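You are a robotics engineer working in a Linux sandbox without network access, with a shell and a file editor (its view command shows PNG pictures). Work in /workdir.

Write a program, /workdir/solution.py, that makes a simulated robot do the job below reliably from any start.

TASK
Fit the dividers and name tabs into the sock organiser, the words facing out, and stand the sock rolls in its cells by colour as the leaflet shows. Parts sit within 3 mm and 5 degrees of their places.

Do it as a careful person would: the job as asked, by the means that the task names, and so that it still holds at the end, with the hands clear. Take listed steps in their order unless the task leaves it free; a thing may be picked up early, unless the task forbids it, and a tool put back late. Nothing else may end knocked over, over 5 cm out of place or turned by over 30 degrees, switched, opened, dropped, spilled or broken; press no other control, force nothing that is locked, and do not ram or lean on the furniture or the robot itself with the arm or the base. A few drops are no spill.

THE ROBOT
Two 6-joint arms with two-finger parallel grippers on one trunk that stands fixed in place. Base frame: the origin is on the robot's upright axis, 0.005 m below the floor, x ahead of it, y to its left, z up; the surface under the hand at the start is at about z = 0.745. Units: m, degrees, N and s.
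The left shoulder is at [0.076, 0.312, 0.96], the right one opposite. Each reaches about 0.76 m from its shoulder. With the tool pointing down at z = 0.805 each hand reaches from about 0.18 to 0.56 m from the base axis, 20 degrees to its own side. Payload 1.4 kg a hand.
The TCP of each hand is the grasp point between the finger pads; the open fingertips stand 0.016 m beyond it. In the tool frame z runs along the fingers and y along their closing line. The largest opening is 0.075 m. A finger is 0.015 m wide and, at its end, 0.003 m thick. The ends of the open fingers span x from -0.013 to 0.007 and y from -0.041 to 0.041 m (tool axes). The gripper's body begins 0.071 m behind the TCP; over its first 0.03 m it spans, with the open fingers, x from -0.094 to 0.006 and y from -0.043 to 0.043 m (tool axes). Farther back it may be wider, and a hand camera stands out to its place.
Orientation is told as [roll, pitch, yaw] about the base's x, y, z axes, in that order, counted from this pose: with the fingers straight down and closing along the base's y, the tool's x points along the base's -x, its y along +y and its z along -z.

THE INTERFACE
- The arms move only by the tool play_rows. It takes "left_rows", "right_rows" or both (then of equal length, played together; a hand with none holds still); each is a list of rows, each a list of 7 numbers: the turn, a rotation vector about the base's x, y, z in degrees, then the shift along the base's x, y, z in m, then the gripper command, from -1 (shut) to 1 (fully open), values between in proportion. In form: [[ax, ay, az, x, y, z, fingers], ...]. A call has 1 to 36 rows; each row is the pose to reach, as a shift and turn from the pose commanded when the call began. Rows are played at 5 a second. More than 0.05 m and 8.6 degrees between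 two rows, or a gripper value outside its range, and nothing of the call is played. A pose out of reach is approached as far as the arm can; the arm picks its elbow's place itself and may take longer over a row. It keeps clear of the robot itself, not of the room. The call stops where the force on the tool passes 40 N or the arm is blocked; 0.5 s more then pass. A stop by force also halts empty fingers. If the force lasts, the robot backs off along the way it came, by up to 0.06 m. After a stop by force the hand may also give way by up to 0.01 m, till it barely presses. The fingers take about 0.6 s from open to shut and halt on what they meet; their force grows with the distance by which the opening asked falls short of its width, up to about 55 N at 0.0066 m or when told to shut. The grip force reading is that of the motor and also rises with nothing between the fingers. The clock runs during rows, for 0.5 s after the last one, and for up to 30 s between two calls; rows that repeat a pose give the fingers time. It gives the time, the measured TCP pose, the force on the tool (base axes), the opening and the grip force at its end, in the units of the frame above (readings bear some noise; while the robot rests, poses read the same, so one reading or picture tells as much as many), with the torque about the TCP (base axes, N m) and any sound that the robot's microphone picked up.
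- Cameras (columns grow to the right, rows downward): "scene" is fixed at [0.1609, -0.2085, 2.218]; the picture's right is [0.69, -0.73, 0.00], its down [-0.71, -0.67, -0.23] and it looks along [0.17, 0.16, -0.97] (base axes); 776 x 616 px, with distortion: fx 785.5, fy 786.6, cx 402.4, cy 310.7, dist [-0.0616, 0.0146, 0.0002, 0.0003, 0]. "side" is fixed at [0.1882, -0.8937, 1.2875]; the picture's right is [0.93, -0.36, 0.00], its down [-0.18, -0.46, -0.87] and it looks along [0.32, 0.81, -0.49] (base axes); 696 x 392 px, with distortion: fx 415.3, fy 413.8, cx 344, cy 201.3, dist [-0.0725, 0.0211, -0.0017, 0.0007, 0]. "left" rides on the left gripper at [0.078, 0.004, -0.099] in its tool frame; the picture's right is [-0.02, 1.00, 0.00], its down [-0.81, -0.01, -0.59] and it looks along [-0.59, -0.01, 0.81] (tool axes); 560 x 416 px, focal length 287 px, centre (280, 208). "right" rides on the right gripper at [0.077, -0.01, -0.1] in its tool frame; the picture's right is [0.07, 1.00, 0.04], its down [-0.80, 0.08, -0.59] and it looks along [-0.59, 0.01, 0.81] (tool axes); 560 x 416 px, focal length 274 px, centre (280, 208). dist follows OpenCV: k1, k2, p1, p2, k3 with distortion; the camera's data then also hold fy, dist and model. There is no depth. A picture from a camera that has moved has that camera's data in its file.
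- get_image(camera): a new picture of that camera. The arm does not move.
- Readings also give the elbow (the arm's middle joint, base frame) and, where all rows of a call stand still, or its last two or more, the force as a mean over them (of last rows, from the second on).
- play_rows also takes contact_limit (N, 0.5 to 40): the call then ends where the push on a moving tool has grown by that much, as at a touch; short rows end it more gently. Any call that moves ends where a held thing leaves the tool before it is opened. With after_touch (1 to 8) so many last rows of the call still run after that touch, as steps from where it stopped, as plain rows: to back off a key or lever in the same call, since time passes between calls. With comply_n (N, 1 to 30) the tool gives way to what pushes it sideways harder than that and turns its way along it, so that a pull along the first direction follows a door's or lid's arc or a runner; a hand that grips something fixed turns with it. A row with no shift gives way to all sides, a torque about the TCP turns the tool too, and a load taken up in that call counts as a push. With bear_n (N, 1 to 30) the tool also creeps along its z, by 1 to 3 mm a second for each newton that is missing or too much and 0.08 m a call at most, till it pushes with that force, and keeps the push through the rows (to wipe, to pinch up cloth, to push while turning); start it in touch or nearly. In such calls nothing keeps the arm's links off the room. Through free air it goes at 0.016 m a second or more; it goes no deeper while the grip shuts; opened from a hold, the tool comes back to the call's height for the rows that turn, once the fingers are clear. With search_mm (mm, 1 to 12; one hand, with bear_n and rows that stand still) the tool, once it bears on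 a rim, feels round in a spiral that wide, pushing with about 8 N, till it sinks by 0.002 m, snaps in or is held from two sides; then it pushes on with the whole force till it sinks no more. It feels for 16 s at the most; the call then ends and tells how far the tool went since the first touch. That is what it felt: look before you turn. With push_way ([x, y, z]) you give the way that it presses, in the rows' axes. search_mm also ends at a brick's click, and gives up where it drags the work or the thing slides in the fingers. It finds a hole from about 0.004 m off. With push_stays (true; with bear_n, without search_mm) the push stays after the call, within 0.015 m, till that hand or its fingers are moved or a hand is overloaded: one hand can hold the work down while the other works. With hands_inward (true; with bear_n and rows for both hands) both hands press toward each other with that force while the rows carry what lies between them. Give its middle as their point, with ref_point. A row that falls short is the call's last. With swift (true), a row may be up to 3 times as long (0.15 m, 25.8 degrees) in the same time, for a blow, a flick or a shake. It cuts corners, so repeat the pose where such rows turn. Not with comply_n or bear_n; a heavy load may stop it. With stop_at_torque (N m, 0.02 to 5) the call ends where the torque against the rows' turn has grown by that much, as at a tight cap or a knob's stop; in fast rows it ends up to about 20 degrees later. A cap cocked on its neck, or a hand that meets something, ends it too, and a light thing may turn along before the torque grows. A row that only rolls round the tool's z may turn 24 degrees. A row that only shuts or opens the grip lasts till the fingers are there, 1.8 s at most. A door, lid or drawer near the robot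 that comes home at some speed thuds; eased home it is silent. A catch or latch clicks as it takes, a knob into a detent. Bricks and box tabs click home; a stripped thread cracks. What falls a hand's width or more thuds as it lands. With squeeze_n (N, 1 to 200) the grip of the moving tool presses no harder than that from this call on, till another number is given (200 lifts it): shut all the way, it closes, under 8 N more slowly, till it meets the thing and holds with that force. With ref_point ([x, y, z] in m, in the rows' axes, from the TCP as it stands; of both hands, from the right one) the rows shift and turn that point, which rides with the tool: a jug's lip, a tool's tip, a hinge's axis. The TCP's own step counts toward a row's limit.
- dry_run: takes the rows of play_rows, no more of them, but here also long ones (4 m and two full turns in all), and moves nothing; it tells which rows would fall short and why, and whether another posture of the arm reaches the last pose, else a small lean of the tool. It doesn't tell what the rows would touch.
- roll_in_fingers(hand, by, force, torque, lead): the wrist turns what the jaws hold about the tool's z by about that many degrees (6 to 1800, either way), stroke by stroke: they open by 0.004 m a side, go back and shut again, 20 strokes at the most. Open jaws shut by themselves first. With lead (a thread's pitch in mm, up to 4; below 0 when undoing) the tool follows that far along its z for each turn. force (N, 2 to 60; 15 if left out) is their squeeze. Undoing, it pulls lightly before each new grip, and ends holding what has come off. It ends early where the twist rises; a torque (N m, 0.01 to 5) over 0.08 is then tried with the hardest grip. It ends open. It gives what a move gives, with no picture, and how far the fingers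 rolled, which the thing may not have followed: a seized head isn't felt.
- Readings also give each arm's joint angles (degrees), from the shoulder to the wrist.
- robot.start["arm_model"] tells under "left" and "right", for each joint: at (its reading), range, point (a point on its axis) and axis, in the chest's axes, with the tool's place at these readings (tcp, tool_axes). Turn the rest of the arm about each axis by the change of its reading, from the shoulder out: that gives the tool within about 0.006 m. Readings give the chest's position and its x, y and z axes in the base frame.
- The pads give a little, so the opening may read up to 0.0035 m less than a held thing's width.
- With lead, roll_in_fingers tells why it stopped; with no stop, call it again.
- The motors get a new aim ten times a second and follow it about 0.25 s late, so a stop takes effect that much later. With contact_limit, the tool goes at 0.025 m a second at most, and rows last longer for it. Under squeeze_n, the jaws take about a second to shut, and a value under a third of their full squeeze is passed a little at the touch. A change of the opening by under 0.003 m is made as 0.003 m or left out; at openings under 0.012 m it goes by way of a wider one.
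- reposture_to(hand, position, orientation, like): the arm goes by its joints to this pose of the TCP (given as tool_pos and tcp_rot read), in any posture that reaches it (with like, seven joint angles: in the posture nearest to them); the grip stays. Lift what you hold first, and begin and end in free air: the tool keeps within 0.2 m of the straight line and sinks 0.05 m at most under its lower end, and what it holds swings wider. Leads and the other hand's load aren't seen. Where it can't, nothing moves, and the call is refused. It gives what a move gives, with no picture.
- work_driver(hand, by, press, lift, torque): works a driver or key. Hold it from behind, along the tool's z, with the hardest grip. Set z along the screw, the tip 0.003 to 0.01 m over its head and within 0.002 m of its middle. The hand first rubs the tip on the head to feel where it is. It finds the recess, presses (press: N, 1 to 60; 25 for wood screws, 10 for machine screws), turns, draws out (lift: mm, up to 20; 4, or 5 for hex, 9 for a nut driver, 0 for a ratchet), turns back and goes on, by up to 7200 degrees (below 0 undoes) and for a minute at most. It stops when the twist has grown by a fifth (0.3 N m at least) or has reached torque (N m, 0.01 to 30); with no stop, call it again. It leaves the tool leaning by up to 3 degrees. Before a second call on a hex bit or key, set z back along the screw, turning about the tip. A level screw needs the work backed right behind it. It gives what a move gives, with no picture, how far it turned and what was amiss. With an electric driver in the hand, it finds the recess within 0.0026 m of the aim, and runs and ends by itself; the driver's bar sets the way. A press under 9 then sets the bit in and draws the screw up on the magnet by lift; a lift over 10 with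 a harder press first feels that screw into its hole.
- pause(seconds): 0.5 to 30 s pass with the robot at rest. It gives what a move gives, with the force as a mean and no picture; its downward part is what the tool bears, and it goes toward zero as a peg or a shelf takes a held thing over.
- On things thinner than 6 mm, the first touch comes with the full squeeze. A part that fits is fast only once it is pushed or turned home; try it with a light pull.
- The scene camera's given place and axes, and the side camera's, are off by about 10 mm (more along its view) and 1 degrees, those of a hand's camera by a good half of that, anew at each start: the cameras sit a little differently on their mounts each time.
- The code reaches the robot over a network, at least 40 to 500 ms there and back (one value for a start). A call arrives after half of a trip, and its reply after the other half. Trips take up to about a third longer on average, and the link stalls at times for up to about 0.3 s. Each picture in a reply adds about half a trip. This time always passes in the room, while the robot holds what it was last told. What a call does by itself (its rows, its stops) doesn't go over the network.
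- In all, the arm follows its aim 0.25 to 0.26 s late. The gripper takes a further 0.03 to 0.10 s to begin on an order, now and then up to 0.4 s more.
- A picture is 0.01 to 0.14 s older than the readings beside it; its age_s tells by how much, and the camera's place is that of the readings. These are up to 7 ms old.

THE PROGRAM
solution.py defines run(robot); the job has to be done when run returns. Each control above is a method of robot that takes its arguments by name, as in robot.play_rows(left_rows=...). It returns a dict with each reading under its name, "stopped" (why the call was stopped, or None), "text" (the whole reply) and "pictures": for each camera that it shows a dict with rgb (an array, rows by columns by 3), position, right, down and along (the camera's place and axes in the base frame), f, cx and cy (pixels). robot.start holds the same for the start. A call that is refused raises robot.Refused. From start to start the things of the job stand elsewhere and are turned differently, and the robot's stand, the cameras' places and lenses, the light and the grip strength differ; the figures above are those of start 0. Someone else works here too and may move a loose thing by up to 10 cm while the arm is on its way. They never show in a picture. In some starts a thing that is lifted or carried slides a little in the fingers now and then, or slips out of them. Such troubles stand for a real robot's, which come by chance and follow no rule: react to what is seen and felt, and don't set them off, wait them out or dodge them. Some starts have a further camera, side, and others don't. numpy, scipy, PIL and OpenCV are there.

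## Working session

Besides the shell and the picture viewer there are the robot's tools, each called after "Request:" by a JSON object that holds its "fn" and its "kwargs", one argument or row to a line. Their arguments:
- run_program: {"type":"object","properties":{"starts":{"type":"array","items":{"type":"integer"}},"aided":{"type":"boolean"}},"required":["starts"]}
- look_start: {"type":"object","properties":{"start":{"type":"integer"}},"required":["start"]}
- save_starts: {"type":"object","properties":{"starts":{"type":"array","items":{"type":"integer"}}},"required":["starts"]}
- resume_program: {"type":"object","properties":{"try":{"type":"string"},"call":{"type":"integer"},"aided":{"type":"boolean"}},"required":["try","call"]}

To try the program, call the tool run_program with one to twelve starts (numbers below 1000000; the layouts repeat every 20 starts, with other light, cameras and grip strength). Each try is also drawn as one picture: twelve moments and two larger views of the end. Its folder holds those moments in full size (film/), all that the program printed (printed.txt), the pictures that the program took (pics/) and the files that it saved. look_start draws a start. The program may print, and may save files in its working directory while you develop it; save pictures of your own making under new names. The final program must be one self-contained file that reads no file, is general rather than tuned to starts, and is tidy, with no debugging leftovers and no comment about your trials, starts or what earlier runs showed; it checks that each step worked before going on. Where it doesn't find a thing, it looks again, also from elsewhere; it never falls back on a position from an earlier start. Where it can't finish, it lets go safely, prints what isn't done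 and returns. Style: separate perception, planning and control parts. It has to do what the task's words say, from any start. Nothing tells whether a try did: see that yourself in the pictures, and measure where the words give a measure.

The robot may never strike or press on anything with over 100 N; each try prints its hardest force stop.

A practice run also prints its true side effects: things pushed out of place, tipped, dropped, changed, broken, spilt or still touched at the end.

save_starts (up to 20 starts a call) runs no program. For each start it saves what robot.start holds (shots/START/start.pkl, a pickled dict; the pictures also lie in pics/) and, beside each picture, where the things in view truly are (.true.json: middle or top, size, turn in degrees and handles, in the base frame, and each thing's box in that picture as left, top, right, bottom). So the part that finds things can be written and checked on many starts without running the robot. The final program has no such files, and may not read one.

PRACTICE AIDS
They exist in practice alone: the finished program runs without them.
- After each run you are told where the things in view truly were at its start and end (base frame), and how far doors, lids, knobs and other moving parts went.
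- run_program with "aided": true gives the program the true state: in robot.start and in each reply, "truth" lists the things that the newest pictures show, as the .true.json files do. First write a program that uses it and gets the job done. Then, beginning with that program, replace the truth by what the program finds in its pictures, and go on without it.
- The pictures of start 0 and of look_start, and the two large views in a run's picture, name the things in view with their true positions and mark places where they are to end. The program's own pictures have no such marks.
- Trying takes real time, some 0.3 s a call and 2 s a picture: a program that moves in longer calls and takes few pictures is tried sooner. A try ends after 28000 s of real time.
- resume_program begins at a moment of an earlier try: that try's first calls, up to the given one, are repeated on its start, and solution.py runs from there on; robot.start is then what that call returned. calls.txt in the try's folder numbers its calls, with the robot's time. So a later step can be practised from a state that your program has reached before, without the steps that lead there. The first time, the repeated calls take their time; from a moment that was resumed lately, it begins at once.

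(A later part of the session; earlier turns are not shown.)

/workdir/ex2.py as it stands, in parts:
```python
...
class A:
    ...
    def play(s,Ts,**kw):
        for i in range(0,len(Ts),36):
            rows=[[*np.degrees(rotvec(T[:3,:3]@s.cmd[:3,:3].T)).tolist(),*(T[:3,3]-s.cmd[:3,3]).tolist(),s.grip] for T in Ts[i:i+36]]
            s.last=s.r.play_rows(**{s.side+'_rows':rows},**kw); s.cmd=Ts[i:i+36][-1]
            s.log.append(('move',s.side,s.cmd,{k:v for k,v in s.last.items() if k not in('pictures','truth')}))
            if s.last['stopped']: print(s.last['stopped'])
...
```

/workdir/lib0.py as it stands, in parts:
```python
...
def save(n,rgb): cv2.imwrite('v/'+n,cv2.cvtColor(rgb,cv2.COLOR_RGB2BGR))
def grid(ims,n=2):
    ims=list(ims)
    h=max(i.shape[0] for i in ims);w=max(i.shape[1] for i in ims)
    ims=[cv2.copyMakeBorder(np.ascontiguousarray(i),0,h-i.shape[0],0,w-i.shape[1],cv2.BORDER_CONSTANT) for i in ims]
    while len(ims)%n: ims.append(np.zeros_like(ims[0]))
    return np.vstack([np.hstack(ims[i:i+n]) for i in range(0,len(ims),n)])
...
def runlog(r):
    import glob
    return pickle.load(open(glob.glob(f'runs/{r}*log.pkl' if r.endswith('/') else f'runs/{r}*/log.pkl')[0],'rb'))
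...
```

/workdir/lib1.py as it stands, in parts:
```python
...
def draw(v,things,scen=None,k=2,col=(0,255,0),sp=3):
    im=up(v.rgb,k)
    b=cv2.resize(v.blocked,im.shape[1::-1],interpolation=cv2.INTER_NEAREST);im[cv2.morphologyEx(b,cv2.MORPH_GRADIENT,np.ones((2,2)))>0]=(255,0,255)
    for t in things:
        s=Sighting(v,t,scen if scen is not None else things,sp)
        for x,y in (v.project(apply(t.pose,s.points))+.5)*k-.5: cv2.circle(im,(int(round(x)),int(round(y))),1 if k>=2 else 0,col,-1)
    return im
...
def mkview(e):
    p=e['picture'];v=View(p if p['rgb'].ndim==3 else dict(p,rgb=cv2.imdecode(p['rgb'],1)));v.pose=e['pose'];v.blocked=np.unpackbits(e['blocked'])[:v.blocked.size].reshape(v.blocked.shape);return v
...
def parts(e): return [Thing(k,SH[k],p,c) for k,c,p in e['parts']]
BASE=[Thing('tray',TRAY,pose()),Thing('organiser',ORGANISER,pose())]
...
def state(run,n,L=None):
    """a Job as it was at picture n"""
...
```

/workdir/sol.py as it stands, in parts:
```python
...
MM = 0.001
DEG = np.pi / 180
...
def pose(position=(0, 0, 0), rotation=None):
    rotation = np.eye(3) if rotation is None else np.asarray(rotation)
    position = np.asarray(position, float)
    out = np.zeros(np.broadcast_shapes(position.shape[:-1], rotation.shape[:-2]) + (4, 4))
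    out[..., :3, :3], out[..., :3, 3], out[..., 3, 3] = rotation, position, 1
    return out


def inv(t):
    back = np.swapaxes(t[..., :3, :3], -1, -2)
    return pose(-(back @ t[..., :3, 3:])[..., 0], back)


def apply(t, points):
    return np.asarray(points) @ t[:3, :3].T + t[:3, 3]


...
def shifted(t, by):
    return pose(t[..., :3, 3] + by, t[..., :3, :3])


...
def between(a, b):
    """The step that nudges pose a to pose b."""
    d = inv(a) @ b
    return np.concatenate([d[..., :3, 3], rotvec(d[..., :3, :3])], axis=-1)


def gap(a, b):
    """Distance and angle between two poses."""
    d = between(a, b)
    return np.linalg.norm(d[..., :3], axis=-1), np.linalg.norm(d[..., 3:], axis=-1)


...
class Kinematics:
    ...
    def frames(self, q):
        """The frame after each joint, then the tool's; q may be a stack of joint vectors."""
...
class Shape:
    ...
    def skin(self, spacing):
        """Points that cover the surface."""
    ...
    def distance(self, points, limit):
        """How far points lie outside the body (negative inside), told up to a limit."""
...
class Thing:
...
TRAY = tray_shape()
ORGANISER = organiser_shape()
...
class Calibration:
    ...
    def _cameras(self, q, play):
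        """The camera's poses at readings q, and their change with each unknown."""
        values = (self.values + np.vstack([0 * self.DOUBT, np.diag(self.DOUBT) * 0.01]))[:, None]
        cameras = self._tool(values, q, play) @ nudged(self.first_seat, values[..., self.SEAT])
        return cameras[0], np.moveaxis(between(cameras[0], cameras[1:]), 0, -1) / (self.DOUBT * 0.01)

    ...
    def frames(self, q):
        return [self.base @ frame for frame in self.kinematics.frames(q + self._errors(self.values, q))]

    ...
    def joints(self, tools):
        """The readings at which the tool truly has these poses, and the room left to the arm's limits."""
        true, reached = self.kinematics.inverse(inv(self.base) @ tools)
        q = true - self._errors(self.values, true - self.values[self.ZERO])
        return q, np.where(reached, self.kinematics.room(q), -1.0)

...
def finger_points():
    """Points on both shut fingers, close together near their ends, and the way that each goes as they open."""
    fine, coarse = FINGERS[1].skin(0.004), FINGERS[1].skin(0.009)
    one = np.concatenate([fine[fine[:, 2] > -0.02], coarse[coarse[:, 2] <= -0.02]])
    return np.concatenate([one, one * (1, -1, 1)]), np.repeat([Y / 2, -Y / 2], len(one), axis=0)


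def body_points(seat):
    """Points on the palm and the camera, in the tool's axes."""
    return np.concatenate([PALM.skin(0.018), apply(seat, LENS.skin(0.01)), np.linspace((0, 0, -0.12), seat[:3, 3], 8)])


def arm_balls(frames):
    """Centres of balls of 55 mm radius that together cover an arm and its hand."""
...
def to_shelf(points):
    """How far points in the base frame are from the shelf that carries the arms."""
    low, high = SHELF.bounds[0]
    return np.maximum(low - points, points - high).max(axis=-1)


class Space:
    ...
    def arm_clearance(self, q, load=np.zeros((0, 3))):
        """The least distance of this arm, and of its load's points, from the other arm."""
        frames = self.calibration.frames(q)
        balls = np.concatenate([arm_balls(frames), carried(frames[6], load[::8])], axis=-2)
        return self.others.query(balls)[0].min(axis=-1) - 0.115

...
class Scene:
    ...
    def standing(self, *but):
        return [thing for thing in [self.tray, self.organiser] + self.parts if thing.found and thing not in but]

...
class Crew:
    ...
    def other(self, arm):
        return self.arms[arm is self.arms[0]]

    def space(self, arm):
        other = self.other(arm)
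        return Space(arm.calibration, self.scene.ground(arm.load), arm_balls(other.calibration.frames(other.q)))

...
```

View /workdir/v/a.png

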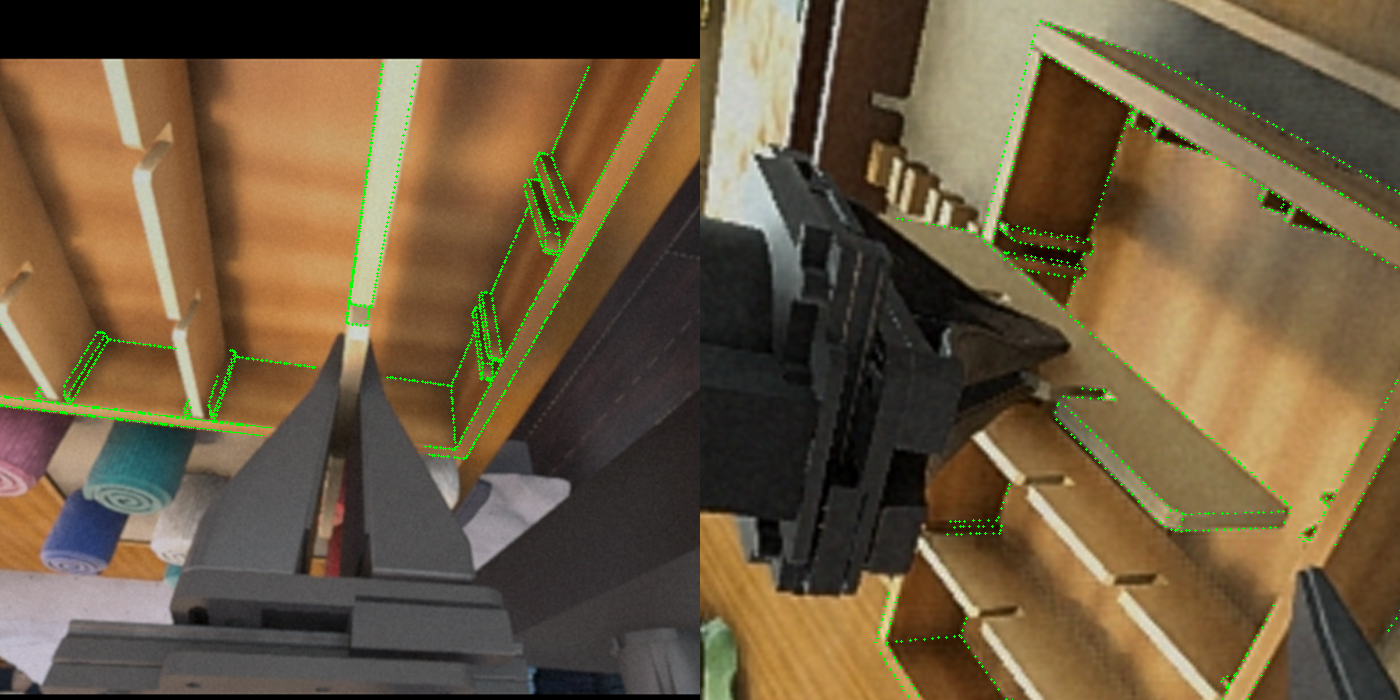

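```bash
cd /workdir && awk '/^== short divider/{c++} /^== long/{c=99} c>=3&&c<=5' runs/019_start124/printed.txt | grep -v "settle\|look\|track\|leave\|held up" | sed 's/  */ /g;s/stage//' | cut -c1-175 | awk '/^ \[/{printf "%s",$0;next}{printf "\n%s",$0}' | cut -c1-330
```

```text
== short divider in the near grooves t 323.6 22.12 cpu 94
plan short divider 0.62 floor 0.9 right hand [ -0. -165. 23.] [-67. 0. 30.] costs [0.13 0.16] open [25. 25.] tilt [10. 9.] drop 0
  [ 0.5 -1.3] [-6.2, -4.5, 1.2]
  [ 0.4 -0. ] [0.2, 0.7, -0.3]
  [ 0.3 -0.4] [0.0, -0.6, 0.2]
 shut 0.0041 49.5 [ 0. -1.5]
 load True [-0.34 0.52 -0.11 0.83 -0.75 -0.12] 0.0041
 load True [-0.01 0.19 0.25 -0.02 -0.36 0.02] 0.0041
  [0.8 2.4] [2.7, 1.9, 3.8]
  [ 0.3 10.3] [0.3, -1.8, 4.2]
 load True [-0.41 0.42 2.37 0. 1.12 -0.12] 0.0041
  [0.5 1.2] [0.5, 0.4, 0.4]
  [0.8 8.9] [2.1, 2.5, 4.7]
 load True [ 1.46 -1.18 0.87 0.1 -0.58 0.29] 0.0041
  [0.9 1.4] [0.3, -1.1, 0.1]
  [ 0.8 10.9] [0.6, -0.9, 4.2]
 load True [-0.21 0.95 0.09 -0.08 1.82 0.05] 0.0041
  [1.1 1.9] [-0.5, -0.9, 1.1]
  [0.8 9. ] [-3.2, -5.4, 2.6]
 load True [-0.43 -0.04 0.26 -0.04 2.77 -0.04] 0.0041
  [ 0.6 -1.9] [0.4, -1.2, 0.1]
  [0.6 7.5] [0.4, -0.1, 2.9]
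 load True [-0.15 0.02 0.45 -0.01 0.04 -0.01] 0.0041
  [2. 1.6] [4.1, 3.8, 0.6]
  [2.3 8.6] [0.8, -0.2, 4.5]
 load True [-0.31 -0.36 -5.8 -1.23 4.72 -0.13] 0.0041
 load True [ 0.02 0.27 -0.52 1.17 -0.02 -0.04] 0.0041
  [ 0.9 -0.1] [-1.3, 0.8, 1.1]
  [ 0.9 -0.5] [-0.1, -0.4, -0.3]
  [ 0.4 -0.2] [-3.4, -2.1, 0.7]
  [ 0.7 -0.1] [0.3, 0.8, 0.2]
  [ 1. -0.5] [0.7, 0.6, 0.4]
 placed True [ 0.24 0.23 0.27 -0.27 -0.01 0.16]
Setback: the short divider doesn't go into its place.
== short divider in the near grooves t 368.3 22.12 cpu 105
plan short divider 1.1 floor 0.9 left hand [ 0. -249. 22.] [-67. 0. 30.] costs [0.36 0.46] open [25. 25.] tilt [50. 50.] drop 0
  [0.3 0.9] [0.4, -0.3, 0.3]
  [ 1.2 -0.3] [2.4, -6.7, 0.1]
  [ 0.5 -0.5] [-0.1, -2.1, 1.0]
 shut 0.0041 49.5 [ 1.1 -1. ]
 load True [ 0.49 0.5 -0.06 0.01 -0.12 0.2 ] 0.0041
 load True [ 0.22 -0.3 -0.12 0.07 0.06 -0.13] 0.0041
  [ 1.8 -1.7] [-4.8, 1.7, 0.3]
  [ 0.5 -0.4] [0.8, -0.1, -0.2]
  [0.5 0. ] [-0.5, 0.3, 2.0]
  [2.5 8.6] [-3.1, 0.3, 13.8]
 load True [-0.35 -0.44 -0.16 -0.05 -0.23 -0.19] 0.0041
  [ 0.6 -0.7] [0.5, -0.3, 0.3]
  [ 0.9 -1.4] [1.0, -0.7, 2.1]
  [2.7 7.3] [-3.6, 1.2, 12.0]
 load True [ 0.34 0.56 -0.41 -0.22 -0.23 0.01] 0.0041
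  [ 0.8 -0.2] [-0.8, 0.8, 0.4]
  [ 0.2 -0.7] [0.6, 1.2, 0.5]
  [0.5 1. ] [-0.6, 0.4, 3.4]
  [1.7 9.9] [-3.7, 1.4, 14.2]
 load True [ 0.29 0.76 -0.77 0.05 0.08 -0.14] 0.0041
  [1. 0.2] [-0.1, -0.3, 0.8]
  [0.9 0.3] [0.0, 0.1, 1.4]
  [1. 7.5] [-1.7, 1.4, 12.2]
 load True [-0.28 -0.04 -0.45 0.24 0.05 0. ] 0.0041
  [1.3 0.7] [-5.0, 0.1, 1.6]
  [1.1 0.3] [0.1, -0.6, 2.0]
  [0.8 7.5] [-3.0, 1.5, 10.2]
 load True [ 0.48 -0.02 -0.6 0.32 0.12 0.2 ] 0.0041
  [ 0.4 -0.6] [0.5, -0.9, 0.3]
  [1.8 0.7] [-0.3, 0.2, -0.3]
  [1.7 0.9] [0.8, -0.8, 0.6]
  [1.9 8.8] [-3.3, -0.1, 12.8]
 load True [-0.2 0.76 0.49 0. 0.15 -0.05] 0.0041
 load True [-1.64 -0.46 -0.04 0.25 0.23 -0.18] 0.0041
  [0.5 1.5] [0.3, -0.4, 1.3]
  [ 0.5 -1.3] [-0.8, 0.6, 1.2]
  [ 1. -0.5] [-0.1, 1.0, 1.9]
  [2. 1.5] [0.1, 0.6, 0.7]
  [1.3 0.2] [-0.5, -0.4, 0.6]
 placed True [-0.71 0.1 -0.2 0.01 -0.17 -0.33]
Setback: the short divider doesn't go into its place.
== short divider in the near grooves t 570.0 22.12 cpu 111
plan short divider 1.13 floor 1.09 left hand [ -1. -165. 22.] [-67. 0. 30.] costs [0.21 0.32] open [25. 25.] tilt [10. 9.] drop 0
  [ 0.6 -1.7] [1.9, -2.1, 1.7]
  [ 0.5 -1. ] [7.1, -7.8, -0.2]
  [0.2 0.6] [0.0, 0.8, 1.0]
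 shut 0.0041 50.0 [ 0.2 -0.1]
 load True [-0.06 0.1 0.44 -0.1 -0.24 -0.1 ] 0.0041
 load True [-0.35 -0.18 -0.35 -0.01 0.11 0.13] 0.0041
  [ 0.5 -1.3] [0.3, 0.5, 1.5]
  [ 0.2 -0.1] [0.1, 0.0, 0.8]
  [ 0.3 -0.5] [-1.0, 0.2, 0.1]
  [0.2 0.1] [0.9, -1.4, 1.4]
 placed True [-1.02 0.65 0.12 0.02 -0.05 0.02]
```

```bash
cd /workdir && awk '/^== short divider/{c++} c==4' runs/019_start124/printed.txt | grep look | head -5 | cut -c1-60; cat > t60.py <<'E'
from lib1 import *
import sys,sol
sol.log=lambda *a:None
r=sys.argv[1];n=int(sys.argv[2]);L=runlog(r+'/');job=state(r,n+1,L);e=L[n]
arm=[a for a in job.crew.arms if a.side==e['side']][0];sc=job.scene
t=min(sc.parts,key=lambda p:gap(p.pose,e['tool'])[0]);print(t,t.pose[:3,3])
tool=shifted(e['tool'],-Z*(t.pose[2,3]-.03-float(sys.argv[3])*MM));q=arm.calibration.joints(tool)[0];print('q',q/DEG,'other',job.crew.other(arm).q/DEG)
fr=arm.calibration.frames(q)
for nm,pts in [('fing',apply(tool,finger_points()[0])),('body',apply(tool,body_points(arm.calibration.seat))),('balls',arm_balls(fr))]:
    d=sorted((round(o.shape.distance(apply(inv(o.pose),pts),.1).min()/MM),str(o)) for o in sc.standing(t))[:2]
    print(nm,d,'shelf',to_shelf(apply(inv(arm.calibration.base),pts)).min()/MM,'low',pts[pts[:,2].argmin()]/MM)
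print(job.crew.space(arm).arm_clearance(q))
save('a.png',grid([mkview(L[n]).rgb,mkview(L[n+1]).rgb],2))
E
python3 t60.py 019_start124 85 20
```

```text
      look 82 left 0.57 376 [  0.62 292.71   0.43  83.3 ] [-
      look 83 left 0.55 273 [  0.53  13.29   0.55 260.14] [-
      look 84 left 0.53 244 [  0.     0.     0.53 243.69] [0
      look 85 left 0.56 261 [  0.     0.     0.56 260.97] [ 
      look 86 left 0.53 255 [  0.4    0.8    0.53 254.42] [-
short divider [-0.07  0.    0.08]
q [-23.47  14.02  51.34 -97.63 -43.17 -51.53] other [ 20.88  38.6   -6.   -34.69  -0.69 -15.78]
fing [(36, 'organiser'), (42, 'short divider')] shelf 125.74065550610378 low [-67.88  -2.65  44.08]
body [(10, 'organiser'), (14, 'red sock roll')] shelf 104.53257264188656 low [-63.18 143.66  47.24]
balls [(36, 'organiser'), (42, 'short divider')] shelf 66.99999999999994 low [-67.44 125.16  87.61]
0.13352209054274788
```

```bash
cd /workdir && cat >> t60.py <<'E'
cam=tool@arm.calibration.seat;print('cam',cam.round(3))
for o in sc.standing(t):
    p=apply(inv(cam),apply(o.pose,o.shape.skin(.002))) if o.shape is not TRAY else None
    if p is not None:
        d=np.abs(p-(0,0,-.011)).max(axis=1)
        if d.min()<.05: print(o,o.pose[:3,3]/MM,p[d.argmin()]/MM)
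E
python3 t60.py 019_start124 85 20 | tail -8; sed -n 1,47p src/h_space.py
```

```text
cam [[ 1.   -0.01 -0.06 -0.05]
 [-0.06  0.01 -1.    0.12]
 [ 0.01  1.    0.01  0.06]
 [ 0.    0.    0.    1.  ]]
organiser [0. 0. 0.] [ 22.47 -19.7   11.57]
short divider [-0.63  0.81 30.41] [ 48.9  -48.57  18.43]
red sock roll [-58.71 183.01  31.7 ] [ -9.32  -1.99 -38.34]
white sock roll [-121.26  148.79   30.79] [-46.11 -44.21 -26.9 ]
# =============================================================================
# Planning: free space, routes and places to look from
# =============================================================================

class Ground:
    """For every height, how far each spot is sideways from the things that stand higher."""

    CELL = 1.5 * MM
    CORNER, CELLS = np.array([-0.3, -0.66]), np.array([480, 880])

    def __init__(self, things):
        self.heights = np.full(self.CELLS, TABLE, np.float32)
        for thing in things:
            for piece, planes in zip(thing.shape.pieces, thing.shape.planes):
                self._raise(apply(thing.pose, piece), planes @ inv(thing.pose))

    def _raise(self, corners, planes):
        low, high = self.cell(corners.min(axis=0)), self.cell(corners.max(axis=0))
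        window = tuple(slice(a, b + 1) for a, b in zip(low, high))
        spots = np.moveaxis(np.mgrid[window], 0, -1) * self.CELL + self.CORNER
        slack = 0.5 * self.CELL * np.hypot(planes[:, 0], planes[:, 1])
        upward = planes[:, 2] >= 0
        at = (slack - spots @ planes[:, :2].T - planes[:, 3]) / (planes[:, 2] + np.where(upward, 1e-6, -1e-6))
        top, bottom = at[..., upward].min(axis=-1), at[..., ~upward].max(axis=-1)
        self.heights[window] = np.maximum(self.heights[window], np.where(top >= bottom, top, TABLE))

    def cell(self, points):
        index = np.clip(np.rint((points[..., :2] - self.CORNER) / self.CELL), 0, self.CELLS - 1).astype(int)
        return index[..., 0], index[..., 1]

    def height(self, points):
        return self.heights[self.cell(points)]

    def _layers(self):
        levels = np.rint(self.heights / MM)
        steps = np.unique(levels)
        layers = [cv2.convertScaleAbs(cv2.distanceTransform((levels < step).astype(np.uint8), cv2.DIST_L2, 5), alpha=4)
                  for step in steps]
        return steps * MM, np.array(layers + [np.full_like(layers[0], 255)])

    def clearance(self, points, headroom):
        """Each point's sideways distance from whatever comes within the headroom below it."""
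        steps, layers = self._layers
        return layers[(np.searchsorted(steps, points[..., 2] - headroom), *self.cell(points))] * (self.CELL / 4)

    def open_to(self, eyes, target):
```

View /workdir/v/a.png

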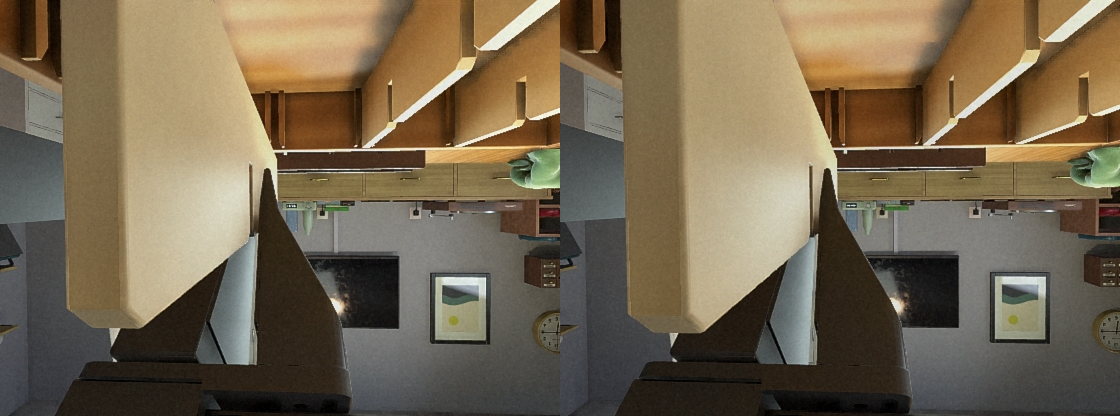

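```bash
cd /workdir && python3 - <<'E'
import json,glob,collections
for r in ['019_start131','019_start120','019_start124']:
  for s in ('left','right'):
    f=sorted(glob.glob(f'runs/{r}/pics/*{s}*.json'))
    f=[x for x in f if 'true' not in x]
    if f: d=json.load(open(f[0]));print(r,s,{k:v for k,v in d.items() if k not in('position','right','down','along')})
c=collections.Counter()
for f in glob.glob('shots/*/pics/*.json'):
    if 'true' not in f: c[f.split('_')[-1],json.load(open(f)).get('model')]+=1
print(c)
E
cat t51.py; python3 t51.py 019_start131
```

```text
019_start131 left {'f': 265.4, 'cx': 280.0, 'cy': 208.0, 'age_s': 0.041}
019_start131 right {'f': 295.0, 'cx': 280.0, 'cy': 208.0, 'age_s': 0.031}
019_start120 left {'f': 249.8, 'cx': 280.0, 'cy': 208.0, 'age_s': 0.041}
019_start120 right {'f': 278.8, 'cx': 280.0, 'cy': 208.0, 'age_s': 0.04}
019_start124 left {'f': 283.4, 'cx': 280.0, 'cy': 208.0, 'age_s': 0.025}
019_start124 right {'f': 308.4, 'cx': 280.0, 'cy': 208.0, 'age_s': 0.039}
Counter({('left.json', None): 28, ('scene.json', 'radial'): 28, ('side.json', 'radial'): 28, ('right.json', None): 28})
# lens parameters from many views: focal scale, aspect, cx, cy, k1 ; plus model scale
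from lib1 import *
import sys
def lensfit(V,SC,free):
    p=np.zeros(5);f0,c0=V[0].focal.copy(),V[0].centre.copy();h=np.array([1e-3,1e-3,.1,.1,1e-3])
    def setp(v,p): v.focal=f0*(1+p[0])*(1,1+p[1]);v.centre=c0+p[2:4];v.dist=np.array([p[4],0,0,0,0])
    for radius in (4,3,2.5,2,1.5,1.5,1,1):
        N=np.diag(np.where(free,1e-6,1e12));g=np.zeros(5);sh=[]
        for v,sc in zip(V,SC):
            setp(v,p);fit=refine({v:(v.pose,spread(9,9,9,2,2,2))},[(v,t) for t in sc[:2]],sc,(radius,),4);sh.append(fit.support()[0]);A=np.eye(11)*1e-6;b=np.zeros(11)
            for t in sc[:2]:
                s=Sighting(v,t,sc,4)
                if not len(s): continue
                s.measure(radius);m,w,Jc,_=s.residuals(radius*.5+.25);P=apply(t.pose,s.points);px=v.project(P);Jl=[]
                for k in range(5): setp(v,p+np.eye(5)[k]*h);Jl.append(((v.project(P)-px)*s.normals).sum(1)/h[k])
                setp(v,p);J=np.c_[Jc,np.array(Jl).T];A+=J.T*w@J;b+=J.T*w@m
            K=np.linalg.solve(A[:6,:6],A[:6,6:]).T;N+=A[6:,6:]-K@A[:6,6:];g+=b[6:]-K@b[:6]
        p-=np.linalg.solve(N,g)
    return p*(100,100,1,1,100),np.mean(sh)
if __name__=='__main__':
  for r in sys.argv[1:]:
    L=runlog(r+'/');m=next((n for n,e in enumerate(L) if len(e['parts'])>=19),len(L)-1)
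    for side in('left','right'):
        E=[e for e in L[:m] if e.get('side')==side][:16];SC=[[BASE[0],Thing('o',ORGANISER,e['org'])]+parts(L[m]) for e in E]
        print(r,side,E[0]['picture']['f'],*[f'{p} {s:.2f}' for p,s in (lensfit([mkview(e) for e in E],SC,np.array(fr,bool)) for fr in([0]*5,[1,0,0,0,0],[1]*5))],flush=True)
019_start131 left 265.4 [-0. -0. -0. -0. -0.] 0.54 [-0.31 -0.   -0.   -0.   -0.  ] 0.54 [-0.28 -0.08 -0.19 -0.43 -0.04] 0.54
019_start131 right 295.0 [-0. -0.  0.  0.  0.] 0.55 [-0.12 -0.    0.    0.    0.  ] 0.55 [-0.17  0.02  0.33 -0.08  0.15] 0.55
```

```bash
cd /workdir && cat > t61.py <<'E'
from lib1 import *
import sys,sol
r=sys.argv[1];L=runlog(r+'/');ims=[]
for n in map(int,sys.argv[2:]):
  e=L[n];v=mkview(e);P=parts(e);B=[BASE[0],Thing('o',ORGANISER,e['org'])]
  ims.append(draw(v,B,B+P,2)[:480])
save('a.png',grid(ims,1))
E
python3 t61.py 019_start131 60 61
```

```text
(no output)
```

View /workdir/v/a.png

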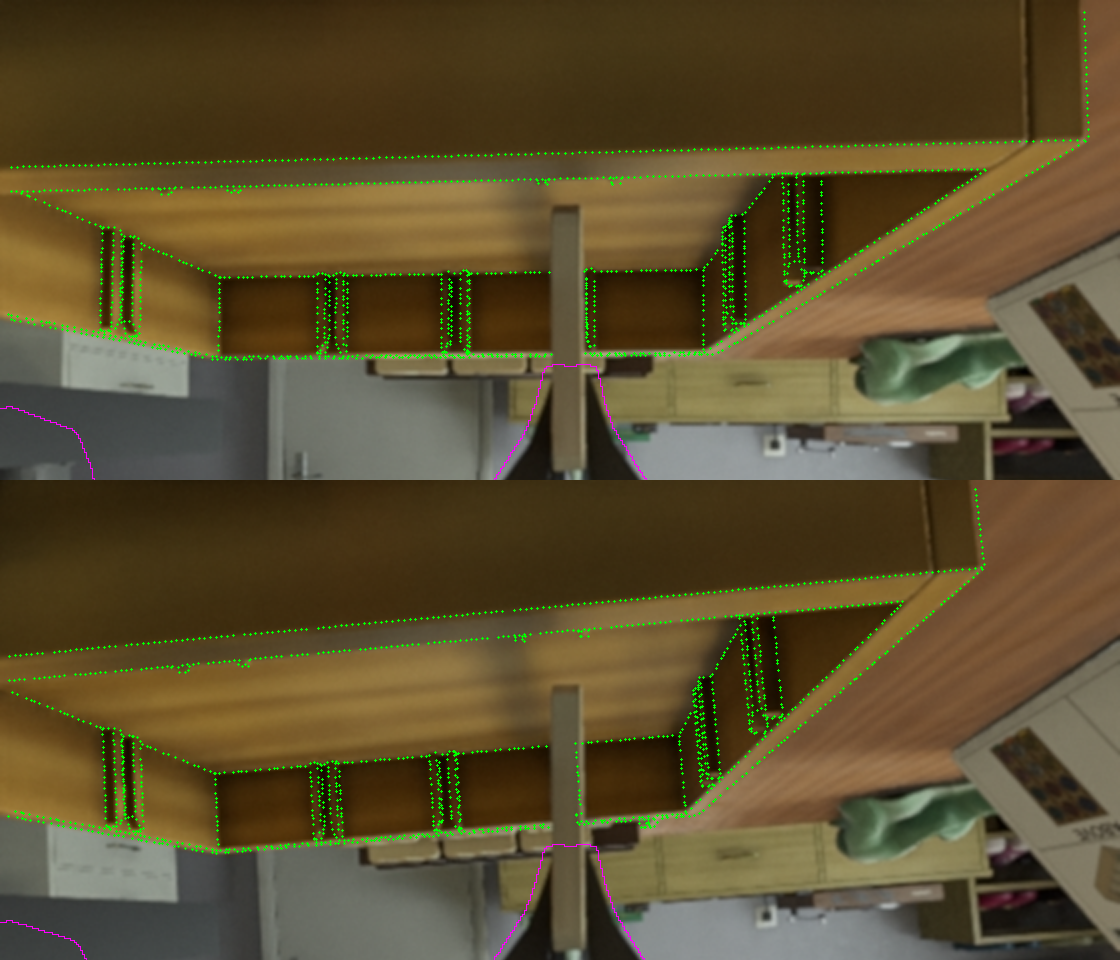

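```bash
cd /workdir && cat > t62.py <<'E'
from lib1 import *
import sys
for r in sys.argv[1:]:
    L=runlog(r+'/');n=min(len(L)-1,165 if '120' in r else 999);job=state(r,n,L)
    for a in job.crew.arms:
        c=a.calibration;q,play,seen,w=map(np.array,zip(*c.pictures));cam,ch=c._cameras(q,play);m=between(cam,seen)
        J=ch[:,:,c.ZERO];N=np.swapaxes(J,1,2)@w@J+np.eye(6)/(.3*DEG)**2;d=np.linalg.solve(N,(np.swapaxes(J,1,2)@w@m[...,None]))[...,0]/DEG
        print(r[9:],a.side[0],len(q),'play',(c.values[c.PLAY]/DEG).round(2),'res',d.std(0).round(2))
        if '131' in r and a.side=='left':
            tot=d[:,0]+c.values[c.PLAY][0]/DEG*play[:,0];dq=np.r_[0,np.diff(q[:,0])]/DEG
            print(' '.join(f'{p:.1f}:{t*100:.0f}' for p,t,x in zip(play[:,0],tot,dq)))
E
python3 t62.py 019_start131 019_start120 019_start123 019_start124 019_start127 018_start105
```

```text
131 l 137 play [-0.09 -0.02  0.01  0.01 -0.04 -0.02] res [0.14 0.07 0.06 0.09 0.07 0.1 ]
-1.0:-3 -1.0:9 -1.0:13 -1.0:6 1.0:-17 -1.0:12 1.0:1 1.0:-19 -1.0:-9 -1.0:7 -1.0:-11 1.0:-12 1.0:-17 -1.0:14 -1.0:-31 1.0:-43 -0.5:2 -0.1:5 -0.3:5 0.8:-60 1.0:-55 -1.0:11 -1.0:-35 1.0:-58 0.8:-44 1.0:-38 -0.5:13 0.3:7 -1.0:-9 0.3:-15 1.0:-18 -1.0:13 -1.0:15 -1.0:16 1.0:-4 1.0:-6 1.0:-6 1.0:-8 1.0:-8 1.0:-5 1.0:-10 1.0:-10 1.0:-11 -1.0:15 -1.0:17 -1.0:16 -1.0:-7 -1.0:-7 -1.0:-7 -1.0:4 -1.0:5 -1.0:5 1.0:-11 1.0:-10 1.0:-10 -1.0:10 -1.0:11 -1.0:11 -1.0:11 -1.0:11 -1.0:10 -1.0:10 -1.0:10 -1.0:17 -1.0:17 -1.0:17 -1.0:14 -1.0:0 -1.0:0 -1.0:1 -1.0:10 -1.0:10 -1.0:10 -1.0:10 1.0:-6 1.0:-7 1.0:-7 -1.0:6 1.0:-5 -0.9:22 -0.1:15 1.0:4 -1.0:13 0.4:-9 -0.7:22 1.0:-15 -1.0:11 -1.0:22 0.3:6 1.0:-17 -1.0:4 -1.0:9 1.0:-15 1.0:-11 -1.0:19 0.3:-1 0.6:2 1.0:2 -1.0:14 -1.0:19 0.1:9 1.0:-6 -1.0:11 1.0:-5 0.3:9 -1.0:18 1.0:-5 1.0:14 1.0:5 -1.0:12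 0.9:-14 -0.4:12 -1.0:4 -1.0:4 1.0:-10 0.4:7 1.0:-10 -1.0:10 -1.0:25 0.4:12 1.0:-11 -1.0:10 -1.0:15 0.6:-5 -1.0:0 -1.0:20 -1.0:17 -1.0:17 -1.0:17 -1.0:-24 -1.0:-24 -1.0:-25 -1.0:-14 1.0:-15 -1.0:-1 -1.0:-14 1.0:12
131 r 149 play [-0.1  -0.03  0.01 -0.02 -0.03 -0.02] res [0.08 0.09 0.08 0.1  0.09 0.09]
120 l 63 play [-0.08 -0.02  0.02  0.   -0.04 -0.04] res [0.07 0.03 0.05 0.06 0.06 0.04]
120 r 93 play [-0.11 -0.02 -0.   -0.01 -0.02 -0.02] res [0.08 0.04 0.05 0.07 0.06 0.05]
123 l 112 play [-0.11 -0.02  0.01  0.01 -0.02 -0.01] res [0.07 0.05 0.05 0.05 0.06 0.06]
123 r 106 play [-0.11 -0.03  0.01  0.   -0.   -0.03] res [0.06 0.05 0.05 0.06 0.07 0.05]
124 l 137 play [-0.08 -0.02  0.02  0.   -0.01  0.01] res [0.09 0.07 0.08 0.08 0.07 0.1 ]
124 r 160 play [-0.12 -0.05  0.01 -0.01 -0.01 -0.02] res [0.08 0.07 0.07 0.08 0.07 0.1 ]
127 l 102 play [-0.05 -0.02  0.03 -0.01 -0.02 -0.04] res [0.08 0.05 0.04 0.06 0.06 0.07]
127 r 105 play [-0.12 -0.02  0.02  0.   -0.02 -0.02] res [0.07 0.06 0.06 0.06 0.07 0.05]
105 l 115 play [-0.11 -0.04  0.01 -0.02 -0.03 -0.02] res [0.08 0.06 0.08 0.06 0.08 0.06]
105 r 139 play [-0.11 -0.03  0.01 -0.01 -0.02 -0.03] res [0.08 0.05 0.07 0.08 0.06 0.06]
```

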